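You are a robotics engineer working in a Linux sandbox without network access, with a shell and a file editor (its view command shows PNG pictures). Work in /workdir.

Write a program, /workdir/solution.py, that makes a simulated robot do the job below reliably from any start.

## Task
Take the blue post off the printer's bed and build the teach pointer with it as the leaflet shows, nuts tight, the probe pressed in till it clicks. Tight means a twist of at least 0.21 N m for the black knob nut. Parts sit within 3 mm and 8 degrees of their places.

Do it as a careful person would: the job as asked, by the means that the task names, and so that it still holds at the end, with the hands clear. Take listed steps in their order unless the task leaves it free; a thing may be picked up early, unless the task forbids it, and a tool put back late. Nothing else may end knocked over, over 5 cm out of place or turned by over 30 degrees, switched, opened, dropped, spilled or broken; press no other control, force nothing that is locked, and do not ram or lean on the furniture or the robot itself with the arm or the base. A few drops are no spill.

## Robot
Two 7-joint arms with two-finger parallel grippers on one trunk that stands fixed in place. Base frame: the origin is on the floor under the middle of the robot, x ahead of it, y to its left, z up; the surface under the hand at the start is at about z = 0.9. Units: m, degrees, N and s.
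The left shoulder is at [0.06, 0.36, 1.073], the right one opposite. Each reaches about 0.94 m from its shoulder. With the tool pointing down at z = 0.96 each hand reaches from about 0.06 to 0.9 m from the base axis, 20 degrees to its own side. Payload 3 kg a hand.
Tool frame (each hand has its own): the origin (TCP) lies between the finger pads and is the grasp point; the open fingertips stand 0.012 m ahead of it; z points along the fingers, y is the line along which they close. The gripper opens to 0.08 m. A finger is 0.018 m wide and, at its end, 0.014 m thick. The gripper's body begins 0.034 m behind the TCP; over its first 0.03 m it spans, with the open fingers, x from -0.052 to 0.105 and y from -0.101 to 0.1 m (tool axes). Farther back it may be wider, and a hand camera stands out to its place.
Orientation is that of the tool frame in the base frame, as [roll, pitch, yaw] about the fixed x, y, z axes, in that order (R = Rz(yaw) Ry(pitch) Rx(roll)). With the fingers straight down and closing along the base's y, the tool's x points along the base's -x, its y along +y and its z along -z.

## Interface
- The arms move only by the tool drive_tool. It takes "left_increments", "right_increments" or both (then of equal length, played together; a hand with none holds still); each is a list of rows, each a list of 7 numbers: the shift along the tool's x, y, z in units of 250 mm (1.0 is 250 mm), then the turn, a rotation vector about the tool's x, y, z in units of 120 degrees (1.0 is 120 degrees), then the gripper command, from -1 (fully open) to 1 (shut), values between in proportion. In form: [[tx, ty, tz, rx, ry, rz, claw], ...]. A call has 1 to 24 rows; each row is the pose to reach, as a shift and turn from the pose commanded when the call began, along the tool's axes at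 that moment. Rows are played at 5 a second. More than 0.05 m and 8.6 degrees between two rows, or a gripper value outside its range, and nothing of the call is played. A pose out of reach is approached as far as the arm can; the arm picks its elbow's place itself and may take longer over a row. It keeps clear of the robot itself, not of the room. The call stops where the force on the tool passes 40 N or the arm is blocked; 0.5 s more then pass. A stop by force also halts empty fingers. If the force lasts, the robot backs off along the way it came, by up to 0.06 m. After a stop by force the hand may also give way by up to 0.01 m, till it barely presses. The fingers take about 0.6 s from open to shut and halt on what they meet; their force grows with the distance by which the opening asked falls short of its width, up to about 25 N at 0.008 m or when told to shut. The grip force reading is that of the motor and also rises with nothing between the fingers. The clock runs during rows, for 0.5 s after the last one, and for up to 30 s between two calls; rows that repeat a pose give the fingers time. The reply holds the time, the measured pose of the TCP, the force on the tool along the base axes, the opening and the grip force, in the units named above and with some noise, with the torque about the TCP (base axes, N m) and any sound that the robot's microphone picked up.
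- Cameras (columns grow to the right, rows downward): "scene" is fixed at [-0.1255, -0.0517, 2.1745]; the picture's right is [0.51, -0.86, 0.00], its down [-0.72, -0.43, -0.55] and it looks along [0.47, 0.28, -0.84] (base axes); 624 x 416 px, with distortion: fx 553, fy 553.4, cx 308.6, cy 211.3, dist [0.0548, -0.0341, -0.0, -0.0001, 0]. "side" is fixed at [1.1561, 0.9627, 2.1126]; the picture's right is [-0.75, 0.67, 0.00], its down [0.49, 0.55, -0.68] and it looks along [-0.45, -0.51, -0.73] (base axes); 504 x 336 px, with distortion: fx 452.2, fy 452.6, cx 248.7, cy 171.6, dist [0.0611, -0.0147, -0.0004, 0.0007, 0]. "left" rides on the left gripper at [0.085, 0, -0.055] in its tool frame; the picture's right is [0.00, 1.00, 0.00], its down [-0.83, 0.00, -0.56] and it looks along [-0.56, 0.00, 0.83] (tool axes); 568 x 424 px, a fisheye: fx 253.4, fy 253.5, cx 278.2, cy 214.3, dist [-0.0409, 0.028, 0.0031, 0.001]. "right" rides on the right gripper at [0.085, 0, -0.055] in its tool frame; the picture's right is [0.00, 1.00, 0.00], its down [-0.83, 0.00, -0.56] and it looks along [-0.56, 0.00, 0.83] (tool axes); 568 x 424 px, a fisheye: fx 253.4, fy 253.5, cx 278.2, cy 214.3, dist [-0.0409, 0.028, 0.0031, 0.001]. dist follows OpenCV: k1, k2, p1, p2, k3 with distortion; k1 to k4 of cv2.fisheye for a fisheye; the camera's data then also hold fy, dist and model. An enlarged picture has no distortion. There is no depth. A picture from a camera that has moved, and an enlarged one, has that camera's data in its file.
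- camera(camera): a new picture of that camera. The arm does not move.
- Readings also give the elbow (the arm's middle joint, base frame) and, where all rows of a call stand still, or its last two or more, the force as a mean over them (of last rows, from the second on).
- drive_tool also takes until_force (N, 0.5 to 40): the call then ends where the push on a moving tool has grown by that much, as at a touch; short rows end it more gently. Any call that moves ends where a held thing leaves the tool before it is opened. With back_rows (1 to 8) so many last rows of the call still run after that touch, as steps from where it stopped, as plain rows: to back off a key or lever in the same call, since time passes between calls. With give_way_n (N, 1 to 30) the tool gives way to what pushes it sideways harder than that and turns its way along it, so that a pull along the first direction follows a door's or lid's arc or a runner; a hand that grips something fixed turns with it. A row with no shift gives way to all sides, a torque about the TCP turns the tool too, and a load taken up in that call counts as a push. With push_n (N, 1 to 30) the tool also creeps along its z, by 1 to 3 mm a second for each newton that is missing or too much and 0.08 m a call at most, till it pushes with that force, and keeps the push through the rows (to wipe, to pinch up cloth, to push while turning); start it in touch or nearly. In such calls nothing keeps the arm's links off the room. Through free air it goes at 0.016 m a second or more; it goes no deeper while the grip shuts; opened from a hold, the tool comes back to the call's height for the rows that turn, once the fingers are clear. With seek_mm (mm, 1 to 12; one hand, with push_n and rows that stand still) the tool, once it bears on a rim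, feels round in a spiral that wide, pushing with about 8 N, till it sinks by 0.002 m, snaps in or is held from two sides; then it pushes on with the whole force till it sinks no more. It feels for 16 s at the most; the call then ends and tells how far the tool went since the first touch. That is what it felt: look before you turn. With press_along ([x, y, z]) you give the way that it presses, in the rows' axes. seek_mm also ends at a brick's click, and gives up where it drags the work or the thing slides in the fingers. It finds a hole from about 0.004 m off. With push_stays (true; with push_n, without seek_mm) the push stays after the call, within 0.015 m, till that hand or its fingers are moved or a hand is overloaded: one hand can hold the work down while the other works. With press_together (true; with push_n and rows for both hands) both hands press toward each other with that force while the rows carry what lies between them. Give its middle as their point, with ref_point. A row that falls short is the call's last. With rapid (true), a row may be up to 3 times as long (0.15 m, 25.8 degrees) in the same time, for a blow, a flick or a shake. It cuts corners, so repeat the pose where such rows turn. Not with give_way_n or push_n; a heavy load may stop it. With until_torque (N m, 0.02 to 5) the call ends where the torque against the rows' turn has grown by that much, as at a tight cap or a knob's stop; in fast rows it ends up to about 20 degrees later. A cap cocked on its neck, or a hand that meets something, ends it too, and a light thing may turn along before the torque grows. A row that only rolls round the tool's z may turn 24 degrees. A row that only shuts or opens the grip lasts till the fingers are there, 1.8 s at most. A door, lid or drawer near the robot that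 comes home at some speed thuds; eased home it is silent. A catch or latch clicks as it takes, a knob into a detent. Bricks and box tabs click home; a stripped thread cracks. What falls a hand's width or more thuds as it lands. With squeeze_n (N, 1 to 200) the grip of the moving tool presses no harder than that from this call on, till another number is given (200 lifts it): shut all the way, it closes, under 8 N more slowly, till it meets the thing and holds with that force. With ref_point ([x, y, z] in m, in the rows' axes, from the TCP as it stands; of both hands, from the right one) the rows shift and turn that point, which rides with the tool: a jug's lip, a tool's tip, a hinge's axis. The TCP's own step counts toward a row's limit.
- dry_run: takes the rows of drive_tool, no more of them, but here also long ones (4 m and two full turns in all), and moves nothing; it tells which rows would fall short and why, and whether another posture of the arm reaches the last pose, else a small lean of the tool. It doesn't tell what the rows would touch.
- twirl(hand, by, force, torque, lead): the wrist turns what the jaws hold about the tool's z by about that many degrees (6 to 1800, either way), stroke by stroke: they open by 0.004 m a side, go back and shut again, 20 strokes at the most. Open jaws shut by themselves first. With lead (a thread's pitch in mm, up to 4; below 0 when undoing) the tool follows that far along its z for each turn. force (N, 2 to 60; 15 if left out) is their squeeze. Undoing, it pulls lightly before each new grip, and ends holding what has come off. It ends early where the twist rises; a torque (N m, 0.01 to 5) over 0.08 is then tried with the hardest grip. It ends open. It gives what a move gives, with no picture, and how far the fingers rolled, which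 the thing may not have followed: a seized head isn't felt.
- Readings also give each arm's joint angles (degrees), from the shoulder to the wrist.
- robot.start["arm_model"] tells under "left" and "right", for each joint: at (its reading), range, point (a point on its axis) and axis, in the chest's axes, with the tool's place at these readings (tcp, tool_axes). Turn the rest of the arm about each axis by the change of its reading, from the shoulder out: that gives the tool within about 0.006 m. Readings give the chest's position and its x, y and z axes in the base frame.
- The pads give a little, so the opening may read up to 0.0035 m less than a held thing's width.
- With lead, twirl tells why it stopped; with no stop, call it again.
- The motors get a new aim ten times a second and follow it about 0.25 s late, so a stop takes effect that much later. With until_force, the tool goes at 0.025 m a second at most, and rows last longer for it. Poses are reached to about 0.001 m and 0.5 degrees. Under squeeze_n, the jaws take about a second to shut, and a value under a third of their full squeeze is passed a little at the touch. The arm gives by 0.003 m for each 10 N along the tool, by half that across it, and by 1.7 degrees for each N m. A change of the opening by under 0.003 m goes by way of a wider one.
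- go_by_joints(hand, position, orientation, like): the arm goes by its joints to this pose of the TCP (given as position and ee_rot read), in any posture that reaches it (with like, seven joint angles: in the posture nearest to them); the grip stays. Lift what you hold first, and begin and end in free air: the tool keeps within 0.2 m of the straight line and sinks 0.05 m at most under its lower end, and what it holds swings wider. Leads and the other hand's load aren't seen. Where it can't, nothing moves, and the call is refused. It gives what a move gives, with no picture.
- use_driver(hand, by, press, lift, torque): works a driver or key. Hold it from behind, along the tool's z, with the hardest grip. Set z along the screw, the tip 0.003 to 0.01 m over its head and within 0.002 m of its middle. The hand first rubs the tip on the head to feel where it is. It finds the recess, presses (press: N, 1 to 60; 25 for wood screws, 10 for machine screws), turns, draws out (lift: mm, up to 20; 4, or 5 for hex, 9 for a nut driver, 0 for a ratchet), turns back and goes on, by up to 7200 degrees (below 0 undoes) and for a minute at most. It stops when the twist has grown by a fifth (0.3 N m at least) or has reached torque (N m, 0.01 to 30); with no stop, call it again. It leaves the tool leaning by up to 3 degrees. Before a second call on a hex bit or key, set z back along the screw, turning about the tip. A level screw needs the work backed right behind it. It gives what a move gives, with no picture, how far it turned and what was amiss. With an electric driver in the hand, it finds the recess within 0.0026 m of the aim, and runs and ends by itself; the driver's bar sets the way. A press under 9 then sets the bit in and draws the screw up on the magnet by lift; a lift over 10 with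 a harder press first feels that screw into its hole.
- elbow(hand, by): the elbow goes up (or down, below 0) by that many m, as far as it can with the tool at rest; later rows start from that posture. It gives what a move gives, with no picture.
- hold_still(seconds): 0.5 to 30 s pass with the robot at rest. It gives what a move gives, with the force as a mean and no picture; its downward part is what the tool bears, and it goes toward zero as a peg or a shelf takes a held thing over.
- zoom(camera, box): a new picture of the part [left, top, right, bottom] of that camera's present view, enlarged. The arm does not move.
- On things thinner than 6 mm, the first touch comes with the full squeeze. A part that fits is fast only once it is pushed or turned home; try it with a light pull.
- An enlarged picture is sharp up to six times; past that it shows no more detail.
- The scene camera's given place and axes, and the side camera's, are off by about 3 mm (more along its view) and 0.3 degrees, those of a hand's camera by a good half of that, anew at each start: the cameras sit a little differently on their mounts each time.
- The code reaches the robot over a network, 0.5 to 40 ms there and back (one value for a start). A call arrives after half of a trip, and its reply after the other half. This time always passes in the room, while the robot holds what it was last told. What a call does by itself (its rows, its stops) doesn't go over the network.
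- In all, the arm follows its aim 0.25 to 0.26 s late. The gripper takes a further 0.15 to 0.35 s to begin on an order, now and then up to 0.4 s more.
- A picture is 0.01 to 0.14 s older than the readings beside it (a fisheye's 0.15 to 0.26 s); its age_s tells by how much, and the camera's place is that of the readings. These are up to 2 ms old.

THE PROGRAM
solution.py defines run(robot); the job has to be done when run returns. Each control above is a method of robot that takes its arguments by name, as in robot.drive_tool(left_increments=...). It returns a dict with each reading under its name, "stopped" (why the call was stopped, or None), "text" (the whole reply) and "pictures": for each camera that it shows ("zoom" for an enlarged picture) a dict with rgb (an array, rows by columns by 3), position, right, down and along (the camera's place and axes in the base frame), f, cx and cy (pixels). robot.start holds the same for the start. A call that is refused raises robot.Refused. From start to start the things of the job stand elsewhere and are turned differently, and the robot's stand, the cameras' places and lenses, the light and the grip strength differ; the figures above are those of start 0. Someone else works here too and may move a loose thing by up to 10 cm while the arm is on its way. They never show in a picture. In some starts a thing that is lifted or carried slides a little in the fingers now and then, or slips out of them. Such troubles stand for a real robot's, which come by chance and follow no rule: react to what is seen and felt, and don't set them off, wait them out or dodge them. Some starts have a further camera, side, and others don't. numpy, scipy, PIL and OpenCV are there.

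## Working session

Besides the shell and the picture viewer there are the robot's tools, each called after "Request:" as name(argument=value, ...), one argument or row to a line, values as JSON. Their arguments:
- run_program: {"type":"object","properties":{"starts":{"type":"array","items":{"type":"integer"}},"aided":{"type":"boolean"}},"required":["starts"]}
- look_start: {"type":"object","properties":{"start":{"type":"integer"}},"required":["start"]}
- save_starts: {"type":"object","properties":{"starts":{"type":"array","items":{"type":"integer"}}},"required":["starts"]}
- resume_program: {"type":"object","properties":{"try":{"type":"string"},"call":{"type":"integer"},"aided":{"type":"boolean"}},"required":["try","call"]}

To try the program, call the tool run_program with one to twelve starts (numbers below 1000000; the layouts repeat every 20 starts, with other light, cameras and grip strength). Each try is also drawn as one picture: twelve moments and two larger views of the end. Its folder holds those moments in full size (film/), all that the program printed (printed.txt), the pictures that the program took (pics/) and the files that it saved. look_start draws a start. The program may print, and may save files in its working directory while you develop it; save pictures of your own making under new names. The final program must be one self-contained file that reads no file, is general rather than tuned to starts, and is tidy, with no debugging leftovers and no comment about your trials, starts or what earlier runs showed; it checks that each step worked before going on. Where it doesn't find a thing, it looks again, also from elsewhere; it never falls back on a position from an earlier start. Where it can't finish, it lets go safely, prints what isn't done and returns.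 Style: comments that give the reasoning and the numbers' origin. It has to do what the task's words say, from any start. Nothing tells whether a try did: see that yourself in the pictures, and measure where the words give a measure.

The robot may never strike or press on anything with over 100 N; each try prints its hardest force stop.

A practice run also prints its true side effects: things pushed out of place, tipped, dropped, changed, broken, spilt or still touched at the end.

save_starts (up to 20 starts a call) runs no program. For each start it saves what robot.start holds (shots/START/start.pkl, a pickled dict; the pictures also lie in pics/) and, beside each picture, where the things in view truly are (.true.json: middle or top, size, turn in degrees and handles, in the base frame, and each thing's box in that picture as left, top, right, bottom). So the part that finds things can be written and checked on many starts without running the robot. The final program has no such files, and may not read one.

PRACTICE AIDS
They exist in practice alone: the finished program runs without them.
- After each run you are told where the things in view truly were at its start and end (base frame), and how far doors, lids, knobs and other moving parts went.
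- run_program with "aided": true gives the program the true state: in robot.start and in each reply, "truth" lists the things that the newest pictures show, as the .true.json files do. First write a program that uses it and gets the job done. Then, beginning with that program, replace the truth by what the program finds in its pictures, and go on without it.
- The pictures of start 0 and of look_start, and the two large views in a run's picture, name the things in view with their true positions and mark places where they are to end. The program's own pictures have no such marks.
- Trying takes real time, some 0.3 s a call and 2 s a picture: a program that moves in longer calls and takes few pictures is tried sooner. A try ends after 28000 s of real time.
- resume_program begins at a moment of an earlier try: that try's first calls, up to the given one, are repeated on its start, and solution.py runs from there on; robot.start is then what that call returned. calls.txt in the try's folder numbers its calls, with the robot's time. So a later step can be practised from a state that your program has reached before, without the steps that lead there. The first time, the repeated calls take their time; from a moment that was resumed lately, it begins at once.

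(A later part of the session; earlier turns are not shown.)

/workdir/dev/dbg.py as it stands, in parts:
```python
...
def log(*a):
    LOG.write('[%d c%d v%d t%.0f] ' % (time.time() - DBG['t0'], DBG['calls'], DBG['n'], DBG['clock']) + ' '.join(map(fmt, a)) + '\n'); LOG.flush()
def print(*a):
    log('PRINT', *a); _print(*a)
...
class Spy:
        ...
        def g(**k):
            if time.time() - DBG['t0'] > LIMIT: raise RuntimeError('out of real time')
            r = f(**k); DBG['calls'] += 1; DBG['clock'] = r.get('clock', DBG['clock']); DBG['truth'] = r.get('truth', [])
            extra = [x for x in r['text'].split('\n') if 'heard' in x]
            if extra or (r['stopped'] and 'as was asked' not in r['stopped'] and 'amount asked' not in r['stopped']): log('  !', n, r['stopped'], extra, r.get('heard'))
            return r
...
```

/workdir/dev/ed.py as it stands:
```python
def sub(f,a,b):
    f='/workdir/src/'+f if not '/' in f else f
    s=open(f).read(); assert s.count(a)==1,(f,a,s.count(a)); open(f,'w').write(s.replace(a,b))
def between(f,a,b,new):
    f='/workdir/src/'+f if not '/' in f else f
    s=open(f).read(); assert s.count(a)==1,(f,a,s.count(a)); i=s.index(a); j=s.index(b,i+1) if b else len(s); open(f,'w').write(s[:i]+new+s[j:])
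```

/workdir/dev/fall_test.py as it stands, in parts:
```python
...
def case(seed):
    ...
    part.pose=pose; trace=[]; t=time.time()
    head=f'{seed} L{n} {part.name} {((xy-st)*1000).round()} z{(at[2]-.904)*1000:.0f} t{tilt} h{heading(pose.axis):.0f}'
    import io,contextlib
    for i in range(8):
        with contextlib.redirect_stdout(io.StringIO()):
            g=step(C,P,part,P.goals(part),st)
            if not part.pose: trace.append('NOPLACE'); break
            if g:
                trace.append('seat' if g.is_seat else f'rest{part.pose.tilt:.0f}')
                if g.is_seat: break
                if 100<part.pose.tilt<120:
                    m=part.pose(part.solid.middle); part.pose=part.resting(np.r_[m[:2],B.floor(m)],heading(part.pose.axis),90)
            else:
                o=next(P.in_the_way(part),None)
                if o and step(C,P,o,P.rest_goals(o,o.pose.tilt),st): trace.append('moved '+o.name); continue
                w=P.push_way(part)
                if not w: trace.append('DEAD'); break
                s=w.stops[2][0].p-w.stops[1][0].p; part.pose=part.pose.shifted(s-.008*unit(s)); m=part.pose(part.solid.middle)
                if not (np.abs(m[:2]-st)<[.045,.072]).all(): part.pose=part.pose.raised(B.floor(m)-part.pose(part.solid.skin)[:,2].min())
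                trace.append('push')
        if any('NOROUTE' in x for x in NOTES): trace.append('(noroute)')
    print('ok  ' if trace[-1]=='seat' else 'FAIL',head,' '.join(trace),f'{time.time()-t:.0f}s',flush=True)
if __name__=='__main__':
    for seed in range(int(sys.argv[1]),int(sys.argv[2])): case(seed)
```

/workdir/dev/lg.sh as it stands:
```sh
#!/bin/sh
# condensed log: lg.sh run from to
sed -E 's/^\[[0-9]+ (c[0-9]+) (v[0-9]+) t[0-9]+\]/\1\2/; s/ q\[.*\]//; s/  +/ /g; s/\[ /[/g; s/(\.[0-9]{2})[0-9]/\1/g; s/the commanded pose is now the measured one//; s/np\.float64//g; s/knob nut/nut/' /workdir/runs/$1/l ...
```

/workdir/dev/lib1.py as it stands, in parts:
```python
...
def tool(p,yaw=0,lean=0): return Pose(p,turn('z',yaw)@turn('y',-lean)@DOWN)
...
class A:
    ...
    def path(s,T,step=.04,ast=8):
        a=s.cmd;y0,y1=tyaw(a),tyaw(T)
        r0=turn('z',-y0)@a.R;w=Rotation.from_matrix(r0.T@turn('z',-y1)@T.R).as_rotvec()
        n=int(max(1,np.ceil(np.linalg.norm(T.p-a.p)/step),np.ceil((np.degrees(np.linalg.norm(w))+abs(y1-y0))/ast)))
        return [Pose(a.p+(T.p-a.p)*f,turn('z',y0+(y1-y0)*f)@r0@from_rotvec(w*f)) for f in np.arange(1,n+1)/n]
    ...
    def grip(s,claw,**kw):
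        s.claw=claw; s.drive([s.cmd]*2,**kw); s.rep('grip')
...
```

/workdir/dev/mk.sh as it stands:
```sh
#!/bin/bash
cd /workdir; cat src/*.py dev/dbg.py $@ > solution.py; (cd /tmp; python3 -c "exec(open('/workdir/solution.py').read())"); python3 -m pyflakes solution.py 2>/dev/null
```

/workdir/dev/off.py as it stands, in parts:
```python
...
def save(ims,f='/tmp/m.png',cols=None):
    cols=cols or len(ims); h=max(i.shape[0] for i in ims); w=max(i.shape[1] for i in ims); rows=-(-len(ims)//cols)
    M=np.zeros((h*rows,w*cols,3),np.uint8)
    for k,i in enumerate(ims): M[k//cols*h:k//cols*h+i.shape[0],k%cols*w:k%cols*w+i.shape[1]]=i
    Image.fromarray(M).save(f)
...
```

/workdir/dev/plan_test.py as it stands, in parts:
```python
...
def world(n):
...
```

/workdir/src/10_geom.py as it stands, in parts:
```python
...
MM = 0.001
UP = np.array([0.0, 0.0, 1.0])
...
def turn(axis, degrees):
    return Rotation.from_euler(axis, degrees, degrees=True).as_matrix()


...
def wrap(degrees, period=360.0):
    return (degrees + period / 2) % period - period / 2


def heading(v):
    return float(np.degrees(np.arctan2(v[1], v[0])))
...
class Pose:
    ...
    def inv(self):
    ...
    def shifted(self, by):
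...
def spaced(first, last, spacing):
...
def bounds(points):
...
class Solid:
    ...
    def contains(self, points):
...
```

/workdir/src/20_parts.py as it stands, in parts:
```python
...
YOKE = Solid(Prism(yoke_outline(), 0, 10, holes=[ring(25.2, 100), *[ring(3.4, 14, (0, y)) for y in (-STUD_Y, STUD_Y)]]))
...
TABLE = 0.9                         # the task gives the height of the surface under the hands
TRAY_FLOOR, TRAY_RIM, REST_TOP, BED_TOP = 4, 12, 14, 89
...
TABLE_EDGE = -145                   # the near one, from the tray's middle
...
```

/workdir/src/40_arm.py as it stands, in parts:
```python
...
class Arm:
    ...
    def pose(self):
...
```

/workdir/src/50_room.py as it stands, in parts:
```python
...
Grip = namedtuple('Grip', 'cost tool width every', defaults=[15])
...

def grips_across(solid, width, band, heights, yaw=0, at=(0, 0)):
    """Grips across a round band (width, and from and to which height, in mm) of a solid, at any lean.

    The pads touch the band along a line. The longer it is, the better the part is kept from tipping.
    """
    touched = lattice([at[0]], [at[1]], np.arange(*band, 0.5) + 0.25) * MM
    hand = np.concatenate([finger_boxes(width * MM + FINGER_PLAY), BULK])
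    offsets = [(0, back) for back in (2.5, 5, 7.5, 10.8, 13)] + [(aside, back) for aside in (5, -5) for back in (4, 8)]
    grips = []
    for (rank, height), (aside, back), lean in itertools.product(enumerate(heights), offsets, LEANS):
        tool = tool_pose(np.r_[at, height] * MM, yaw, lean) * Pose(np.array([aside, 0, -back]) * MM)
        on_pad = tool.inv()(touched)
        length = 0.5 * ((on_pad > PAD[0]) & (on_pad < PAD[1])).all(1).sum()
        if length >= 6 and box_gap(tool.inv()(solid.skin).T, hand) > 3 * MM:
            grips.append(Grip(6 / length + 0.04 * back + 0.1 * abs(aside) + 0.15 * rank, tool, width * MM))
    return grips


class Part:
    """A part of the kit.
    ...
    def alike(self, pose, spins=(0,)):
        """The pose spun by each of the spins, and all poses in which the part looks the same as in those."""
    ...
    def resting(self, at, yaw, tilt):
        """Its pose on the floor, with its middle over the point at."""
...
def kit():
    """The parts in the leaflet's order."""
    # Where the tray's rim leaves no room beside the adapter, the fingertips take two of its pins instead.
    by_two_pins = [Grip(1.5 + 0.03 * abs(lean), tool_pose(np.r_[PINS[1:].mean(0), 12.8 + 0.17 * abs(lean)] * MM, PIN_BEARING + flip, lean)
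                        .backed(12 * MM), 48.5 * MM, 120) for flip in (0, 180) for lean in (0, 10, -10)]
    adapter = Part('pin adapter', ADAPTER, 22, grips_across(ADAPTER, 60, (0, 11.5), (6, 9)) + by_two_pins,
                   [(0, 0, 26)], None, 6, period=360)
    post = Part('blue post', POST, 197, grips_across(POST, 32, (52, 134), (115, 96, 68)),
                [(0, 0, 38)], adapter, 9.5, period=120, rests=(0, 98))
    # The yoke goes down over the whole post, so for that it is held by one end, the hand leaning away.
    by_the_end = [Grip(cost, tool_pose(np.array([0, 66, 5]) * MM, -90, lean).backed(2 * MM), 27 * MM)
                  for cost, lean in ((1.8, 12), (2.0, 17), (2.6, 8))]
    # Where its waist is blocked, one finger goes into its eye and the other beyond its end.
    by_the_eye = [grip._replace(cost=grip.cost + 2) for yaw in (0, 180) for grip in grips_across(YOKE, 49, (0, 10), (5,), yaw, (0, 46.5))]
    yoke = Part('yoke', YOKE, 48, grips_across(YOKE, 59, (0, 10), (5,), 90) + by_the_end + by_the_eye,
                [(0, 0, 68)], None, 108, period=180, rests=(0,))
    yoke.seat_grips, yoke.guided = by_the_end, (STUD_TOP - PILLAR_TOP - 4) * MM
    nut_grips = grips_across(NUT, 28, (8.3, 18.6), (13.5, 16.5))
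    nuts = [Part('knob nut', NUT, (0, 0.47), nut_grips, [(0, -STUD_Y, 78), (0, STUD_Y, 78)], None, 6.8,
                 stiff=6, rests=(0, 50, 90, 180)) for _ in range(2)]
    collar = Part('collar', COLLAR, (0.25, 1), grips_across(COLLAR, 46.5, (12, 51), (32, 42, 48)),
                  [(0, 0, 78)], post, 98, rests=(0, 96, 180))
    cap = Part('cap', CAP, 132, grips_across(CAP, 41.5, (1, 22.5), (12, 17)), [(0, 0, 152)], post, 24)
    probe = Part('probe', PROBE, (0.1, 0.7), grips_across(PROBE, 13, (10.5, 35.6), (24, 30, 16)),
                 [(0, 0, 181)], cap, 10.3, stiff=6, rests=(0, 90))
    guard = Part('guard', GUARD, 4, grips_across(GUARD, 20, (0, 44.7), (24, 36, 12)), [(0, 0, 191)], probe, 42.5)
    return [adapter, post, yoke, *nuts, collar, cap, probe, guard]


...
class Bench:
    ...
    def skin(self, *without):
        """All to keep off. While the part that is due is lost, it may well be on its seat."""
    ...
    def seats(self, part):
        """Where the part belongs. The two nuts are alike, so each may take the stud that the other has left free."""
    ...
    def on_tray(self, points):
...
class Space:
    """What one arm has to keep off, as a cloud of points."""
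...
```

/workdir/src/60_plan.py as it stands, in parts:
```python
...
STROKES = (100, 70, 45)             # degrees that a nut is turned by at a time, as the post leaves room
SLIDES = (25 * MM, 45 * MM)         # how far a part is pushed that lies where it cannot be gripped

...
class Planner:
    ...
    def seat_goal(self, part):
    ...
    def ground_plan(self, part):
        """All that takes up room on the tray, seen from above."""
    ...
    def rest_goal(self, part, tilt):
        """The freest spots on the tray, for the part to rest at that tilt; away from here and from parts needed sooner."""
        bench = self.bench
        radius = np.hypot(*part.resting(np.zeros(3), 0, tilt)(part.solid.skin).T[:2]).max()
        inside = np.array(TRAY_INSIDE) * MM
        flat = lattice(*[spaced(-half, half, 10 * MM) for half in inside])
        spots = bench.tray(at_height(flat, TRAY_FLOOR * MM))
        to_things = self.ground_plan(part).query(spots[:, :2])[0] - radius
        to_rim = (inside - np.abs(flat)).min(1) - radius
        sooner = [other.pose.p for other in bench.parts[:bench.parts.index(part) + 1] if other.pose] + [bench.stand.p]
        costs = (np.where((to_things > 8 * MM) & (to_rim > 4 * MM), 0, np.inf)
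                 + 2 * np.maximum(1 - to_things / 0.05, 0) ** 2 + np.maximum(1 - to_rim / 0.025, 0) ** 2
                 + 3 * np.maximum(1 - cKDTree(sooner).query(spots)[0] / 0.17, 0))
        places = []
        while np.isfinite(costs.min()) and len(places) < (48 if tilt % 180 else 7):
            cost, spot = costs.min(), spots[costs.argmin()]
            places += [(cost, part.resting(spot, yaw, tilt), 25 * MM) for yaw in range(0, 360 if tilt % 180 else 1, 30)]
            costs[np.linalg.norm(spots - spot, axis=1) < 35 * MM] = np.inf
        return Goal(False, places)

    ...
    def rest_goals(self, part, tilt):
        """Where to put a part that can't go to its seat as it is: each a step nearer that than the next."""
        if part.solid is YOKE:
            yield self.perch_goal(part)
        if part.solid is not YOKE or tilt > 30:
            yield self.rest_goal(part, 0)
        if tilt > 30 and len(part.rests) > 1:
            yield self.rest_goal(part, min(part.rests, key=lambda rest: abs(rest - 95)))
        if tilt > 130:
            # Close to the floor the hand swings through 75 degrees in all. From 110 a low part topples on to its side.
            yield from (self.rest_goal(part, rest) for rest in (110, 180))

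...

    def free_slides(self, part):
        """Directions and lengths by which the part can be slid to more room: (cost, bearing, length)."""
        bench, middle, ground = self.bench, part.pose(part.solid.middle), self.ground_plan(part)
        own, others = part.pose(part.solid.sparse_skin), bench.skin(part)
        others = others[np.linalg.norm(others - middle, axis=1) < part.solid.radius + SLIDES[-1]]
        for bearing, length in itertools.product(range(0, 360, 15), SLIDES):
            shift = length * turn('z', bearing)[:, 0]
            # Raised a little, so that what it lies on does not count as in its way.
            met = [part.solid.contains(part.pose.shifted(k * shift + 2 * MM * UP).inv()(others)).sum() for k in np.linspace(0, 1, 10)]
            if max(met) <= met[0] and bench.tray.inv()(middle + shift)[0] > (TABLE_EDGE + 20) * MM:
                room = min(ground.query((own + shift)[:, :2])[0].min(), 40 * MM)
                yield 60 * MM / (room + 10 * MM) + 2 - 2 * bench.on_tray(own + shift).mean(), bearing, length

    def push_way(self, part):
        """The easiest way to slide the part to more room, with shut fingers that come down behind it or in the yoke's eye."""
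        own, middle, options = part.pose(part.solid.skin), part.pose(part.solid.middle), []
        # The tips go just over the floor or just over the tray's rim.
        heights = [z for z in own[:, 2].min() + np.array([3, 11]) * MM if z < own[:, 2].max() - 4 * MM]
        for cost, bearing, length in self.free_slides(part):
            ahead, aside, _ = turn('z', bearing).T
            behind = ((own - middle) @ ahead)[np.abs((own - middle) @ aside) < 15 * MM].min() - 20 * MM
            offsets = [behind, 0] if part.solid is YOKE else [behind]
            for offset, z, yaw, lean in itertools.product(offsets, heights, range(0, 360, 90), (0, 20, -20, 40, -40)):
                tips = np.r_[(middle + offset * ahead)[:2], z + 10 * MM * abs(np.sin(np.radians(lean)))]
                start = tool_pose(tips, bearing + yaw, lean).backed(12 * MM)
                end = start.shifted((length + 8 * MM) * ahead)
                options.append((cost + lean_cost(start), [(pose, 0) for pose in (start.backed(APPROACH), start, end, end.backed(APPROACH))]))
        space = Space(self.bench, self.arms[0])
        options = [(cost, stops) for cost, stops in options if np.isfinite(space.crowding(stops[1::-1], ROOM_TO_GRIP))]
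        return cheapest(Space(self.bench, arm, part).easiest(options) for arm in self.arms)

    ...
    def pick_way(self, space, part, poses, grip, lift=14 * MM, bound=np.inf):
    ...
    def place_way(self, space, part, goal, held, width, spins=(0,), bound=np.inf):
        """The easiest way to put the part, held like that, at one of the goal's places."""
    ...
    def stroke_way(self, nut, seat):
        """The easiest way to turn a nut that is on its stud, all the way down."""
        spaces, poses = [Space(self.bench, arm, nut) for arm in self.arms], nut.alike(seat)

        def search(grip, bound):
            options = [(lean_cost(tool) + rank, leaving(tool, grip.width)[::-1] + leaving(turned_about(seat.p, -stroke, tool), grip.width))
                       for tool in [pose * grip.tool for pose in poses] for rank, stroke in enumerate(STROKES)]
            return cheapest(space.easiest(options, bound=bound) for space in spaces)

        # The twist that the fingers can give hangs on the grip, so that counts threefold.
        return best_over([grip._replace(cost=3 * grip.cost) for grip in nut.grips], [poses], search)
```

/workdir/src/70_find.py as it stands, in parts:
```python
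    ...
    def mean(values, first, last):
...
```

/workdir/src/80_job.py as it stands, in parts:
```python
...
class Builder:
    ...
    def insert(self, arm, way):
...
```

```bash
cd /workdir; cat > /tmp/e.py <<'EOF'
import sys; sys.path.insert(0,'dev')
from ed import *
between('src/60_plan.py', '    def free_slides', '    def push_way', '''    def free_slides(self, part):
        """Directions and lengths by which the part can be slid: (cost, bearing, length). Room beside and over it counts."""
        bench, middle, ground = self.bench, part.pose(part.solid.middle), self.ground_plan(part)
        own, others = part.pose(part.solid.sparse_skin), bench.skin(part)
        near = others[np.linalg.norm(others - middle, axis=1) < part.solid.radius + SLIDES[-1]]
        tall = cKDTree(others[others[:, 2] > TABLE + 60 * MM, :2])
        for bearing, length in itertools.product(range(0, 360, 15), SLIDES):
            shift = length * turn('z', bearing)[:, 0]
            # Raised a little, so that what it lies on does not count as in its way.
            met = [part.solid.contains(part.pose.shifted(k * shift + 2 * MM * UP).inv()(near)).sum() for k in spaced(0, 1, 4 * MM / length)]
            if max(met) <= met[0] and bench.tray.inv()(middle + shift)[0] > (TABLE_EDGE + 20) * MM:
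                beside = min(ground.query((own + shift)[:, :2])[0].min(), 40 * MM)
                over = min(tall.query((middle + shift)[:2])[0], 120 * MM)
                yield 60 * MM / (beside + 10 * MM) - over / (20 * MM) + 8 - 2 * bench.on_tray(own + shift).mean(), bearing, length

''')
sub('src/60_plan.py', "(0, 20, -20, 40, -40)):", "(0, 20, -20, 35, 50)):")
sub('src/60_plan.py', "SLIDES = (25 * MM, 45 * MM)         #", "SLIDES = np.array([25, 45, 80]) * MM    #")
sub('src/60_plan.py', "for grip in nut.grips]", "for grip in nut.seat_grips]")
sub('src/50_room.py', '''    cap = Part('cap',''', '''    # Upside down, these two are to be had at the other end, too.
    for part, width, band in [(nut, 17, (0, 8.3)) for nut in nuts] + [(collar, 55, (0, 11.8))]:
        part.grips = part.grips + grips_across(part.solid, width, band, (band[1] / 2,), extra=1)
    cap = Part('cap',''')
sub('src/50_room.py', "yaw=0, at=(0, 0)):", "yaw=0, at=(0, 0), extra=0):")
sub('src/50_room.py', "Grip(6 / length", "Grip(extra + 6 / length")
sub('src/50_room.py', "[grip._replace(cost=grip.cost + 2) for yaw in (0, 180) for grip in grips_across(YOKE, 49, (0, 10), (5,), yaw, (0, 46.5))]", "[grip for yaw in (0, 180) for grip in grips_across(YOKE, 49, (0, 10), (5,), yaw, (0, 46.5), extra=2)]")
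sub('src/60_plan.py', '''            places += [(cost, part.resting(spot, yaw, tilt), 25 * MM) for yaw in range(0, 360 if tilt % 180 else 1, 30)]
''', '''            places += [(cost, part.resting(spot, yaw, tilt), 25 * MM) for yaw in (headings if tilt % 180 else [0])]
''')
sub('src/60_plan.py', '''        places = []
        while np.isfinite(costs.min())''', '''        # A part that lies is put down pointing another way, since this way it was of no use.
        lying = part.pose and abs(part.pose.tilt - tilt) < 15
        headings, places = [yaw for yaw in range(0, 360, 30) if not lying or abs(wrap(yaw - heading(part.pose.axis))) > 50], []
        while np.isfinite(costs.min())''')
s=open('dev/fall_test.py').read().replace("for seed in range(int(sys.argv[1]),int(sys.argv[2])): case(seed)","for seed in (range(int(sys.argv[2]),int(sys.argv[3])) if sys.argv[1]=='r' else map(int,sys.argv[1:])): case(seed)").replace("trace.append('push')","trace.append('push%s'%((m[:2]-st)*1000).round().astype(int).tolist())").replace("else f'rest{part.pose.tilt:.0f}')","else f'rest{part.pose.tilt:.0f}h{heading(part.pose.axis):.0f}')")
open('dev/fall_test.py','w').write(s)
EOF
python /tmp/e.py; sh dev/mk.sh
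export OMP_NUM_THREADS=1; (timeout 560 python dev/fall_test.py 1 5 8 15 100 > /tmp/f1.txt 2>&1 &  timeout 560 python dev/fall_test.py 104 108 109 122 123 125 > /tmp/f2.txt 2>&1; wait); cat /tmp/f1.txt /tmp/f2.txt | cut -c1-200
```

```text
FAIL 1 L9 knob nut [39. 40.] z12 t180 h112 push[79, -30] push[73, -5] push[66, 19] rest180h-38 rest110h-30 rest90h-90 rest90h150 rest90h-30 257s
FAIL 5 L13 probe [-89. -30.] z0 t90 h103 push[-89, -110] push[-89, -190] push[-89, -215] DEAD 60s
ok   8 L14 yoke [133. -65.] z-4 t0 h0 push[133, -20] push[133, 60] rest4h-0 seat 21s
ok   15 L18 collar [ 34. -65.] z12 t180 h7 rest96h90 seat 9s
FAIL 100 L15 probe [ 7. 94.] z0 t90 h15 DEAD 16s
FAIL 104 L14 probe [-27. -35.] z12 t90 h-63 DEAD 18s
FAIL 108 L0 probe [ 31. 131.] z0 t90 h172 push[56, 131] DEAD 32s
FAIL 109 L11 knob nut [-24.  36.] z12 t50 h75 DEAD 38s
FAIL 122 L17 probe [-38.   3.] z12 t90 h75 DEAD 17s
ok   123 L0 collar [-140.  -44.] z-4 t180 h100 rest96h-150 seat 9s
ok   125 L9 probe [-61. -66.] z0 t90 h-77 push[-61, -146] seat 17s
```

```bash
cd /workdir; cat > /tmp/pt.py <<'EOF'
exec(open('/workdir/dev/plan_test.py').read().split("if __name__")[0])
def lean(g): return round(float(-np.degrees(np.arctan2(g.tool.R[2,0],-g.tool.R[2,2]))))
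for L,k in ((9,4),(9,3),(2,3)):
    r,C,B,st=world(L); P=Planner(B,C.arms); print(L,k,st)
    for p in B.parts[:k]:
        p.pose=None; p.pose=B.seats(p)[0]; B.built.append(p)
    c=B.parts[k]; S=[Space(B,a,c) for a in C.arms]; c.pose=None
    goal=P.seat_goal(c); g0=P.rest_goal(c,0)
    place={i for i,g in enumerate(c.seat_grips) if any(P.place_way(s,c,goal,g.tool.inv(),g.width) for s in S)}
    print(' seat leans',sorted({lean(c.grips[i]) for i in place}))
    spot=g0.places[0][1].p
    for h in (0,90,180,270):
        c.pose=c.resting(spot,h,90)
        pick={i for i,g in enumerate(c.grips) if any(P.pick_way(s,c,c.alike(c.pose),g) for s in S)}
        print(' ',((spot[:2]-st)*1000).round(),h,'pick leans',sorted({lean(c.grips[i]) for i in pick}),'both',sorted({lean(c.grips[i]) for i in pick&place}))
EOF
cat > /tmp/pt2.py <<'EOF'
exec(open('/workdir/dev/plan_test.py').read().split("if __name__")[0])
for L,xy,h in ((15,(7,94),15),(0,(56,131),172),(13,(-89,-215),103)):
    r,C,B,st=world(L); P=Planner(B,C.arms); print(L,st,'guard',((B.parts[8].pose.p[:2]-st)*1000).round())
    for p in B.parts[:7]:
        p.pose=None; p.pose=B.seats(p)[0]; B.built.append(p)
    c=B.parts[7]; c.pose=c.resting(np.r_[st+np.array(xy)*MM,.904],h,90)
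    print([(round(float(c),1),b,round(l*1000)) for c,b,l in P.free_slides(c)])
EOF
export OMP_NUM_THREADS=1; timeout 400 python /tmp/pt.py & timeout 300 python /tmp/pt2.py; wait
```

```text
15 [0.35 0.13] guard [ -89. -219.]
[(7.5, 0, 25), (6.7, 0, 45), (8.9, 15, 25), (5.5, 150, 45), (3.0, 150, 80), (8.6, 165, 25), (5.6, 165, 45), (3.4, 165, 80), (7.6, 180, 25), (6.6, 180, 45), (4.3, 180, 80), (9.0, 195, 25), (9.2, 195, 45), (6.4, 195, 80), (8.6, 345, 25), (9.7, 345, 45)]
0 [0.35 0.13] guard [-87. -91.]
[(2.6, 90, 25), (2.4, 90, 45), (2.8, 105, 25), (2.5, 105, 45), (3.2, 120, 25), (2.7, 120, 45), (3.6, 135, 25), (2.8, 135, 45), (3.8, 135, 80), (4.3, 150, 25), (3.5, 150, 45), (2.6, 150, 80), (5.3, 165, 25), (4.7, 165, 45), (3.6, 165, 80), (6.9, 180, 25), (7.1, 180, 45), (5.8, 180, 80)]
13 [ 0.5  -0.02] guard [  76. -164.]
[(1.2, 0, 25), (1.2, 0, 45), (1.8, 0, 80), (1.2, 15, 25), (1.2, 15, 45), (1.8, 15, 80), (1.2, 30, 25), (1.2, 30, 45), (2.3, 30, 80), (1.2, 45, 25), (1.2, 45, 45), (2.6, 45, 80), (1.2, 60, 25), (1.2, 60, 45), (2.9, 60, 80), (1.2, 75, 25), (1.2, 75, 45), (2.7, 75, 80), (1.2, 90, 25), (1.2, 90, 45), (2.0, 90, 80), (1.2, 105, 25), (1.2, 330, 25), (1.2, 345, 25), (1.2, 345, 45)]
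9 4 [ 0.35 -0.02]
 seat leans [-57, -45, -33, 20, 33, 45]
  [ -65. -215.] 0 pick leans [-123, -90, -79, 57, 68, 79, 90] both []
  [ -65. -215.] 90 pick leans [-90, -79, -68, -57, 57, 68, 79, 90] both [-57]
  [ -65. -215.] 180 pick leans [-123, -90, -79, 79, 90] both []
  [ -65. -215.] 270 pick leans [-135, -123, -90, -79, 79, 90, 123] both []
9 3 [ 0.35 -0.02]
 seat leans [-57, -45, -33, 20, 33, 45]
  [ -65. -215.] 0 pick leans [-123, -90, -79, 57, 68, 79, 90] both []
  [ -65. -215.] 90 pick leans [-90, -79, -68, -57, 57, 68, 79, 90] both [-57]
  [ -65. -215.] 180 pick leans [-123, -90, -79, 79, 90] both []
  [ -65. -215.] 270 pick leans [-135, -123, -90, -79, 79, 90, 123] both []
2 3 [ 0.4  -0.07]
 seat leans [-79, -68, -57, -45, -33, 20, 33, 45]
  [-65. 195.] 0 pick leans [-135, -123, 45, 57] both [45]
  [-65. 195.] 90 pick leans [-123, 68, 79, 90] both []
  [-65. 195.] 180 pick leans [45, 57] both [45]
  [-65. 195.] 270 pick leans [-90, -79, 68, 79, 90] both [-79]
```

```bash
cd /workdir; cat > /tmp/e.py <<'EOF'
import sys; sys.path.insert(0,'dev')
from ed import *
sub('src/60_plan.py', '''        # The tips go just over the floor or just over the tray's rim.
        heights = [z for z in own[:, 2].min() + np.array([3, 11]) * MM if z < own[:, 2].max() - 4 * MM]
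''', '''        # The tips go just over what the part lies on, or just over the tray's rim.
        low, high = bounds(own[:, 2])
        heights = [z for z in (low + 3 * MM, TABLE + (TRAY_RIM + 2) * MM) if low < z < high - 2 * MM]
''')
sub('src/60_plan.py', "(0, 20, -20, 35, 50)):", "(0, 20, -20, 35, 47, 58)):")
sub('src/60_plan.py', '''        if tilt > 30 and len(part.rests) > 1:
            yield self.rest_goal(part, min(part.rests, key=lambda rest: abs(rest - 95)))
''', '''        if tilt > 30:
            yield from (self.rest_goal(part, rest) for rest in part.rests if 0 < rest < 180)
''')
EOF
python /tmp/e.py; sh dev/mk.sh
export OMP_NUM_THREADS=1; (timeout 570 python dev/fall_test.py 5 100 104 109 122 1 > /tmp/f1.txt 2>&1 &  timeout 570 python dev/fall_test.py r 127 200 > /tmp/f2.txt 2>&1; wait); cat /tmp/f1.txt /tmp/f2.txt | grep -v Gimbal | cut -c1-200
```

```text
ok   5 L13 probe [-89. -30.] z0 t90 h103 push[-89, -110] push[-89, -190] push[-89, -215] push[-44, -215] seat 67s
FAIL 100 L15 probe [ 7. 94.] z0 t90 h15 DEAD 17s
FAIL 104 L14 probe [-27. -35.] z12 t90 h-63 DEAD 18s
FAIL 109 L11 knob nut [-24.  36.] z12 t50 h75 DEAD 59s
FAIL 122 L17 probe [-38.   3.] z12 t90 h75 DEAD 18s
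ok   1 L9 knob nut [39. 40.] z12 t180 h112 push[79, -30] push[73, -5] push[66, 19] rest180h-38 rest110h-30 rest50h150 seat 245s
FAIL 127 L10 pin adapter [77. -4.] z0 t180 h-129 rest110h60 rest90h180 rest90h120 rest90h-180 rest90h120 rest90h-180 rest90h120 rest90h-180 115s
ok   128 L14 collar [ -11. -147.] z0 t96 h112 seat 2s
ok   129 L11 yoke [ -61. -158.] z0 t0 h0 rest4h-0 seat 3s
ok   130 L14 knob nut [ 47. -90.] z0 t90 h-89 rest50h30 seat 9s
ok   131 L9 collar [  -1. -111.] z0 t180 h-122 rest96h30 seat 10s
ok   132 L17 blue post [  58. -153.] z0 t98 h-166 seat 2s
ok   133 L10 guard [  -4. -133.] z0 t90 h-153 seat 1s
ok   134 L15 guard [ -43. -118.] z0 t90 h-90 seat 1s
ok   135 L9 knob nut [-67. -67.] z0 t180 h-179 rest110h-0 rest50h-150 seat 20s
ok   136 L19 blue post [-105.  154.] z0 t98 h-156 seat 1s
ok   137 L9 probe [ -44. -121.] z0 t90 h-155 seat 1s
ok   138 L12 knob nut [ -48. -164.] z0 t90 h-49 rest50h120 seat 27s
ok   139 L8 knob nut [-14. 168.] z0 t0 h0 seat 8s
ok   140 L12 collar [  16. -103.] z0 t0 h0 seat 4s
ok   141 L7 cap [  1. 127.] z0 t180 h-80 rest110h-150 seat 29s
ok   142 L0 pin adapter [-145.  -26.] z-4 t0 h0 seat 3s
ok   143 L18 knob nut [ -57. -121.] z0 t50 h-97 moved collar seat 17s
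ok   144 L6 cap [-65. 101.] z0 t0 h0 seat 2s
ok   145 L10 collar [-33. -50.] z12 t180 h173 rest96h180 seat 7s
FAIL 146 L17 probe [ 31. -53.] z12 t90 h40 DEAD 18s
FAIL 147 L1 guard [-32.  51.] z12 t90 h36 DEAD 10s
ok   148 L1 collar [-73. -41.] z0 t96 h-0 rest96h-60 seat 8s
ok   149 L6 pin adapter [-19. 131.] z0 t0 h0 seat 2s
ok   150 L10 pin adapter [  45. -115.] z0 t0 h0 seat 2s
ok   151 L14 knob nut [ -78. -136.] z0 t50 h170 seat 3s
ok   152 L13 yoke [ -39. -142.] z0 t0 h0 rest4h-0 seat 3s
ok   153 L13 guard [  -6. -129.] z0 t90 h139 seat 3s
ok   154 L6 knob nut [-32.  96.] z0 t50 h-7 seat 3s
ok   155 L2 yoke [-142. -160.] z-4 t0 h0 rest4h-0 seat 2s
ok   156 L19 blue post [120. -45.] z-4 t98 h98 seat 1s
ok   157 L0 yoke [-75.  31.] z0 t0 h0 rest4h-0 seat 2s
ok   158 L8 guard [  12. -173.] z0 t90 h-146 seat 1s
FAIL 159 L17 probe [-81.  93.] z0 t90 h104 push[-81, 173] push[-94, 151] push[-87, 176] push[-87, 151] push[-87, 176] push[-87, 151] push[-87, 176] push[-87, 151] 127s
ok   160 L1 knob nut [  14. -114.] z0 t0 h0 moved collar seat 24s
ok   161 L19 knob nut [ 65. 163.] z0 t50 h-148 seat 2s
```

```bash
cd /workdir; cat > /tmp/e.py <<'EOF'
import sys; sys.path.insert(0,'dev')
from ed import *
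sub('src/60_plan.py', '''        if tilt > 30:
            yield from (self.rest_goal(part, rest) for rest in part.rests if 0 < rest < 180)
''', '''        if tilt > 30:
            # Let go at 25 degrees, a low part rights itself.
            yield from (self.rest_goal(part, rest) for rest in (25, *part.rests[1:]) if rest < 180)
''')
EOF
python /tmp/e.py; sh dev/mk.sh /tmp/xx.py
export OMP_NUM_THREADS=1; nohup timeout 900 python dev/fall_test.py 127 130 135 141 > /tmp/f1.txt 2>&1 &
```

```text
(no output)
```

Request:
resume_program(
  try="040_start102",
  call=211,
  aided=true,
)

```text
start 102: the program ran to its end; ended at 464 s after 50 calls; force stops 0; side effects: none; picture: runs/042_start102/film.png
truly, at the start (base frame, m): blue printed part middle [0.785, -0.051, 1.058], turned 54.0 degrees; pin adapter middle [0.35, 0.12, 0.915], turned -70.0 degrees; clamp yoke middle [0.435, 0.09, 0.919], turned -90.0 degrees; grip collar middle [0.364, -0.219, 0.93], turned -118.0 degrees; nose cap middle [0.345, 0.04, 0.923], turned -90.0 degrees; tip guard middle [0.507, -0.265, 0.923], turned 125.0 degrees; black knob nut middle [0.514, -0.184, 0.909], turned 178.0 degrees; black knob nut middle [0.504, -0.135, 0.909], turned -138.0 degrees; steel probe middle [0.43, -0.275, 0.93], turned -90.0 degrees; print key middle [0.668, -0.324, 1.061], slid to -0.0 (shut 0.0, open 0.003); stop key middle [0.668, -0.361, 1.061], slid to -0.0 (shut 0.0, open 0.003); heat key middle [0.668, -0.324, 1.03], slid to -0.0 (shut 0.0, open 0.003); feed key middle [0.668, -0.361, 1.03], slid to -0.0 (shut 0.0, open 0.003); bed key middle [0.668, -0.324, 0.999], slid to -0.0 (shut 0.0, open 0.003); home key middle [0.668, -0.361, 0.999], slid to -0.0 (shut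 0.0, open 0.003); printer power switch middle [0.666, -0.324, 0.967], turned to 14.0 degrees (shut -14.0, open 14.0)
truly, at the end (base frame, m): blue printed part middle [0.4, -0.07, 1.011], turned -90.0 degrees; pin adapter middle [0.4, -0.07, 0.941], turned -90.0 degrees; clamp yoke middle [0.4, -0.07, 0.977], turned -90.0 degrees; grip collar middle [0.364, -0.219, 0.93], turned -118.0 degrees; nose cap middle [0.345, 0.04, 0.923], turned -90.0 degrees; tip guard middle [0.507, -0.265, 0.923], turned 125.0 degrees; black knob nut middle [0.514, -0.184, 0.909], turned 178.0 degrees; black knob nut middle [0.504, -0.135, 0.909], turned -138.0 degrees; steel probe middle [0.427, -0.276, 0.93], turned -90.0 degrees; pointer leaflet middle [0.382, 0.424, 1.033], turned -90.0 degrees; bed adhesive spray trigger middle [0.57, 0.669, 1.08], turned to -0.0 degrees (shut 0.0, open 20.0)
truly, parts that move: print key slides from 0 (shut) to 3 (open) mm: -0 at the start, -0 to -0 on the way, -0 at the end; stop key slides from 0 (shut) to 3 (open) mm: -0 at the start, -0 to -0 on the way, -0 at the end; heat key slides from 0 (shut) to 3 (open) mm: -0 at the start, -0 to -0 on the way, -0 at the end; feed key slides from 0 (shut) to 3 (open) mm: -0 at the start, -0 to -0 on the way, -0 at the end; bed key slides from 0 (shut) to 3 (open) mm: -0 at the start, -0 to -0 on the way, -0 at the end; home key slides from 0 (shut) to 3 (open) mm: -0 at the start, -0 to -0 on the way, -0 at the end; printer power switch turns from -14 (shut) to 14 (open) degrees: 14 at the start, 14 to 14 on the way, 14 at the end; print bed slides from 0 (shut) to 170 (open) mm: 170 at the start, 170 to 170 on the way, 170 at the end
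```

```bash
cd /workdir; sh dev/lg.sh 042_start102; cat /tmp/f1.txt | cut -c1-200; grep -n "log(" src/*.py | wc -l
```

```text
c0v0 pick yoke False r c2.5 (64 -244 38) yaw-175 lean22
c4v1 hover yoke 0.86 (52.1 -200.2 18.7 y-178.2 t43.8) [-0.37 0.42 -0.34]
c11v2 in hand yoke 0.90 (53.5 -199.7 80.3 y-177.8 t41.9) [-0.11 -1.28 1.17 -0.36 1.91 0.37]
c11v2 put yoke False r c1.6 (-118 195 24) yaw90 lean-18
c17v3 in hand yoke 0.84 (-72.6 191.4 30.2 y90.7 t5.2) [0.09 -0.08 -0.33 0.39 2.28 0.38]
c19v3 set down True [0.13 0.41 -0.53]
c21v3 truth [(array([-73., 191., 10.]), -180.0, 4)] [(array([27., -206., 26.]), -90.0, 7)]
c21v3 pick yoke True r c1.3 (-138 192 17) yaw0 lean8
c27v4 hover yoke 0.99 (-73.4 191.7 4.7 y90.2 t3.8) [-0.72 -0.06 -0.35]
c34v5 in hand yoke 0.92 (-73.3 192.7 42.3 y90.7 t3.7) [0.08 -0.26 0.3 -0.16 0.03 0.48]
c34v5 put yoke True r c1.0 (0 -67 76) yaw90 lean12
c39v6 in hand yoke 0.93 (0.2 -0.2 184.8 y-179.6 t0.3) [0. 0.06 -0.18 0.17 0.05 0.02]
c39v6 seat 0.85 (399.8 -69.7 904.0 y0.2 t0.0)
c43v6 lowered yoke 0.01 [-0.4 -1.2 -0.1]
c47v7 seated yoke 0.91 (-0.2 0.1 68.3 y-180.0 t0.2)
c47v7 truth [(array([0., -0., 73.]), -90.0, 0)] [(array([27., -206., 26.]), -90.0, 7)]
c47v7 truth [(array([0., -0., 73.]), -90.0, 0)] [(array([27., -206., 26.]), -90.0, 7)]
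ok   127 L10 pin adapter [77. -4.] z0 t180 h-129 rest110h60 rest90h180 rest90h120 rest25h-150 seat 164s
ok   130 L14 knob nut [ 47. -90.] z0 t90 h-89 rest50h30 seat 12s
ok   135 L9 knob nut [-67. -67.] z0 t180 h-179 rest110h-0 rest50h-150 seat 33s
28
```

```bash
cd /workdir; for r in runs/040_*; do python - $r <<'EOF'
import re,sys
L=open(sys.argv[1]+'/log.txt').read()
c=re.findall(r'calibrated right \S+ \((\S+) (\S+) \S+ y(\S+)',L)[-1]
s=re.findall(r'seat \S+ \((\d{3}\.\d) (\S+) 904.0 y(\S+)',L)
print(sys.argv[1][9:],[ (round(float(a)-float(c[0]),1),round(float(b)-float(c[1]),1)) for a,b,y in s][-4:], re.findall(r'\] stand \S+ \((\S+ \S+) \S+ (y\S+)',L))
EOF
done; python -c "
from PIL import Image
im=Image.open('/workdir/runs/040_start113/film.png'); print(im.size); w,h=im.size; im.crop((0,int(h*.55),w,h)).save('/tmp/m.png')"
```

```text
start100 [(-1.0, 0.0), (-0.6, -0.3), (-0.6, -0.2), (1.2, -2.2)] [('2.5 -1.1', 'y-0.9'), ('-0.1 1.7', 'y-0.1'), ('-0.1 -0.1', 'y-0.2')]
start101 [(-0.4, -0.1), (-0.1, 0.5), (-0.6, 0.0), (-1.3, 2.1)] [('0.3 0.5', 'y-0.1'), ('-0.6 1.6', 'y1.1'), ('0.2 -0.3', 'y1.0'), ('-0.3 -0.0', 'y1.0'), ('0.8 -2.4', 'y0.5'), ('0.1 0.2', 'y0.4')]
start102 [(-0.1, -0.2)] [('0.1 0.0', 'y0.2'), ('0.2 -0.1', 'y0.4'), ('-0.1 0.2', 'y0.4'), ('-0.0 0.3', 'y0.2'), ('-0.0 -0.1', 'y-0.2'), ('-0.2 0.4', 'y0.3'), ('0.2 -0.3', 'y0.4'), ('-0.1 0.1', 'y-0.4')]
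start103 [(1.1, 1.7), (0.9, 2.1), (0.9, 2.1), (1.5, 0.2)] [('0.7 2.2', 'y1.8'), ('0.4 -1.7', 'y-0.6'), ('-1.2 1.8', 'y-0.6'), ('-0.3 0.1', 'y-0.7'), ('0.2 -0.1', 'y-0.9')]
start104 [(-0.5, -0.4), (-0.9, -0.2), (-0.7, 0.8), (-1.1, 3.6)] [('0.1 1.4', 'y0.3'), ('2.6 -3.4', 'y-2.9'), ('0.2 -0.3', 'y-3.2')]
start105 [(-0.8, -0.6), (-0.3, -0.2), (-1.2, -0.4), (2.4, 1.5)] [('3.9 1.4', 'y-2.5'), ('0.3 -1.9', 'y-3.6'), ('0.2 -0.1', 'y-3.8')]
start106 [(-0.8, 0.3), (-1.0, 2.6), (-1.2, 2.9), (-1.2, 2.6)] [('-1.1 2.3', 'y0.2'), ('-1.9 -2.4', 'y-0.9'), ('-0.1 0.3', 'y-1.1')]
start109 [(-0.2, 0.1), (-0.2, -0.4), (-0.8, 0.8), (-1.6, 2.7)] [('-0.5 1.9', 'y1.3'), ('0.3 -1.2', 'y0.5'), ('0.1 -0.3', 'y0.4')]
start110 [(0.0, -0.1), (-0.3, -0.3), (1.6, 1.8), (1.2, 0.9)] [('1.6 1.9', 'y1.3'), ('-0.0 -0.4', 'y0.5'), ('-0.5 2.9', 'y2.8'), ('0.2 -0.8', 'y2.5')]
start113 [(-0.2, -0.1), (-0.2, -0.2), (-0.4, -0.4), (1.9, 8.4)] [('2.9 8.2', 'y-1.3'), ('-0.6 0.7', 'y-1.2'), ('1.1 -0.9', 'y-2.5'), ('0.1 -0.4', 'y-2.9')]
start114 [(0.0, -0.6), (0.1, -0.1), (0.3, -0.3), (-0.3, -1.4)] [('-0.6 -1.3', 'y-1.0'), ('-1.3 1.5', 'y-0.6'), ('0.3 0.3', 'y-0.5')]
start119 [(-0.1, -0.4)] [('0.3 0.7', 'y0.2'), ('-0.1 -0.3', 'y0.1'), ('0.2 0.1', 'y0.5'), ('-0.3 0.3', 'y0.2'), ('0.3 -0.3', 'y0.2'), ('0.2 0.2', 'y0.5'), ('-0.3 0.4', 'y0.2'), ('0.4 0.3', 'y0.1')]
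(1280, 1000)
```

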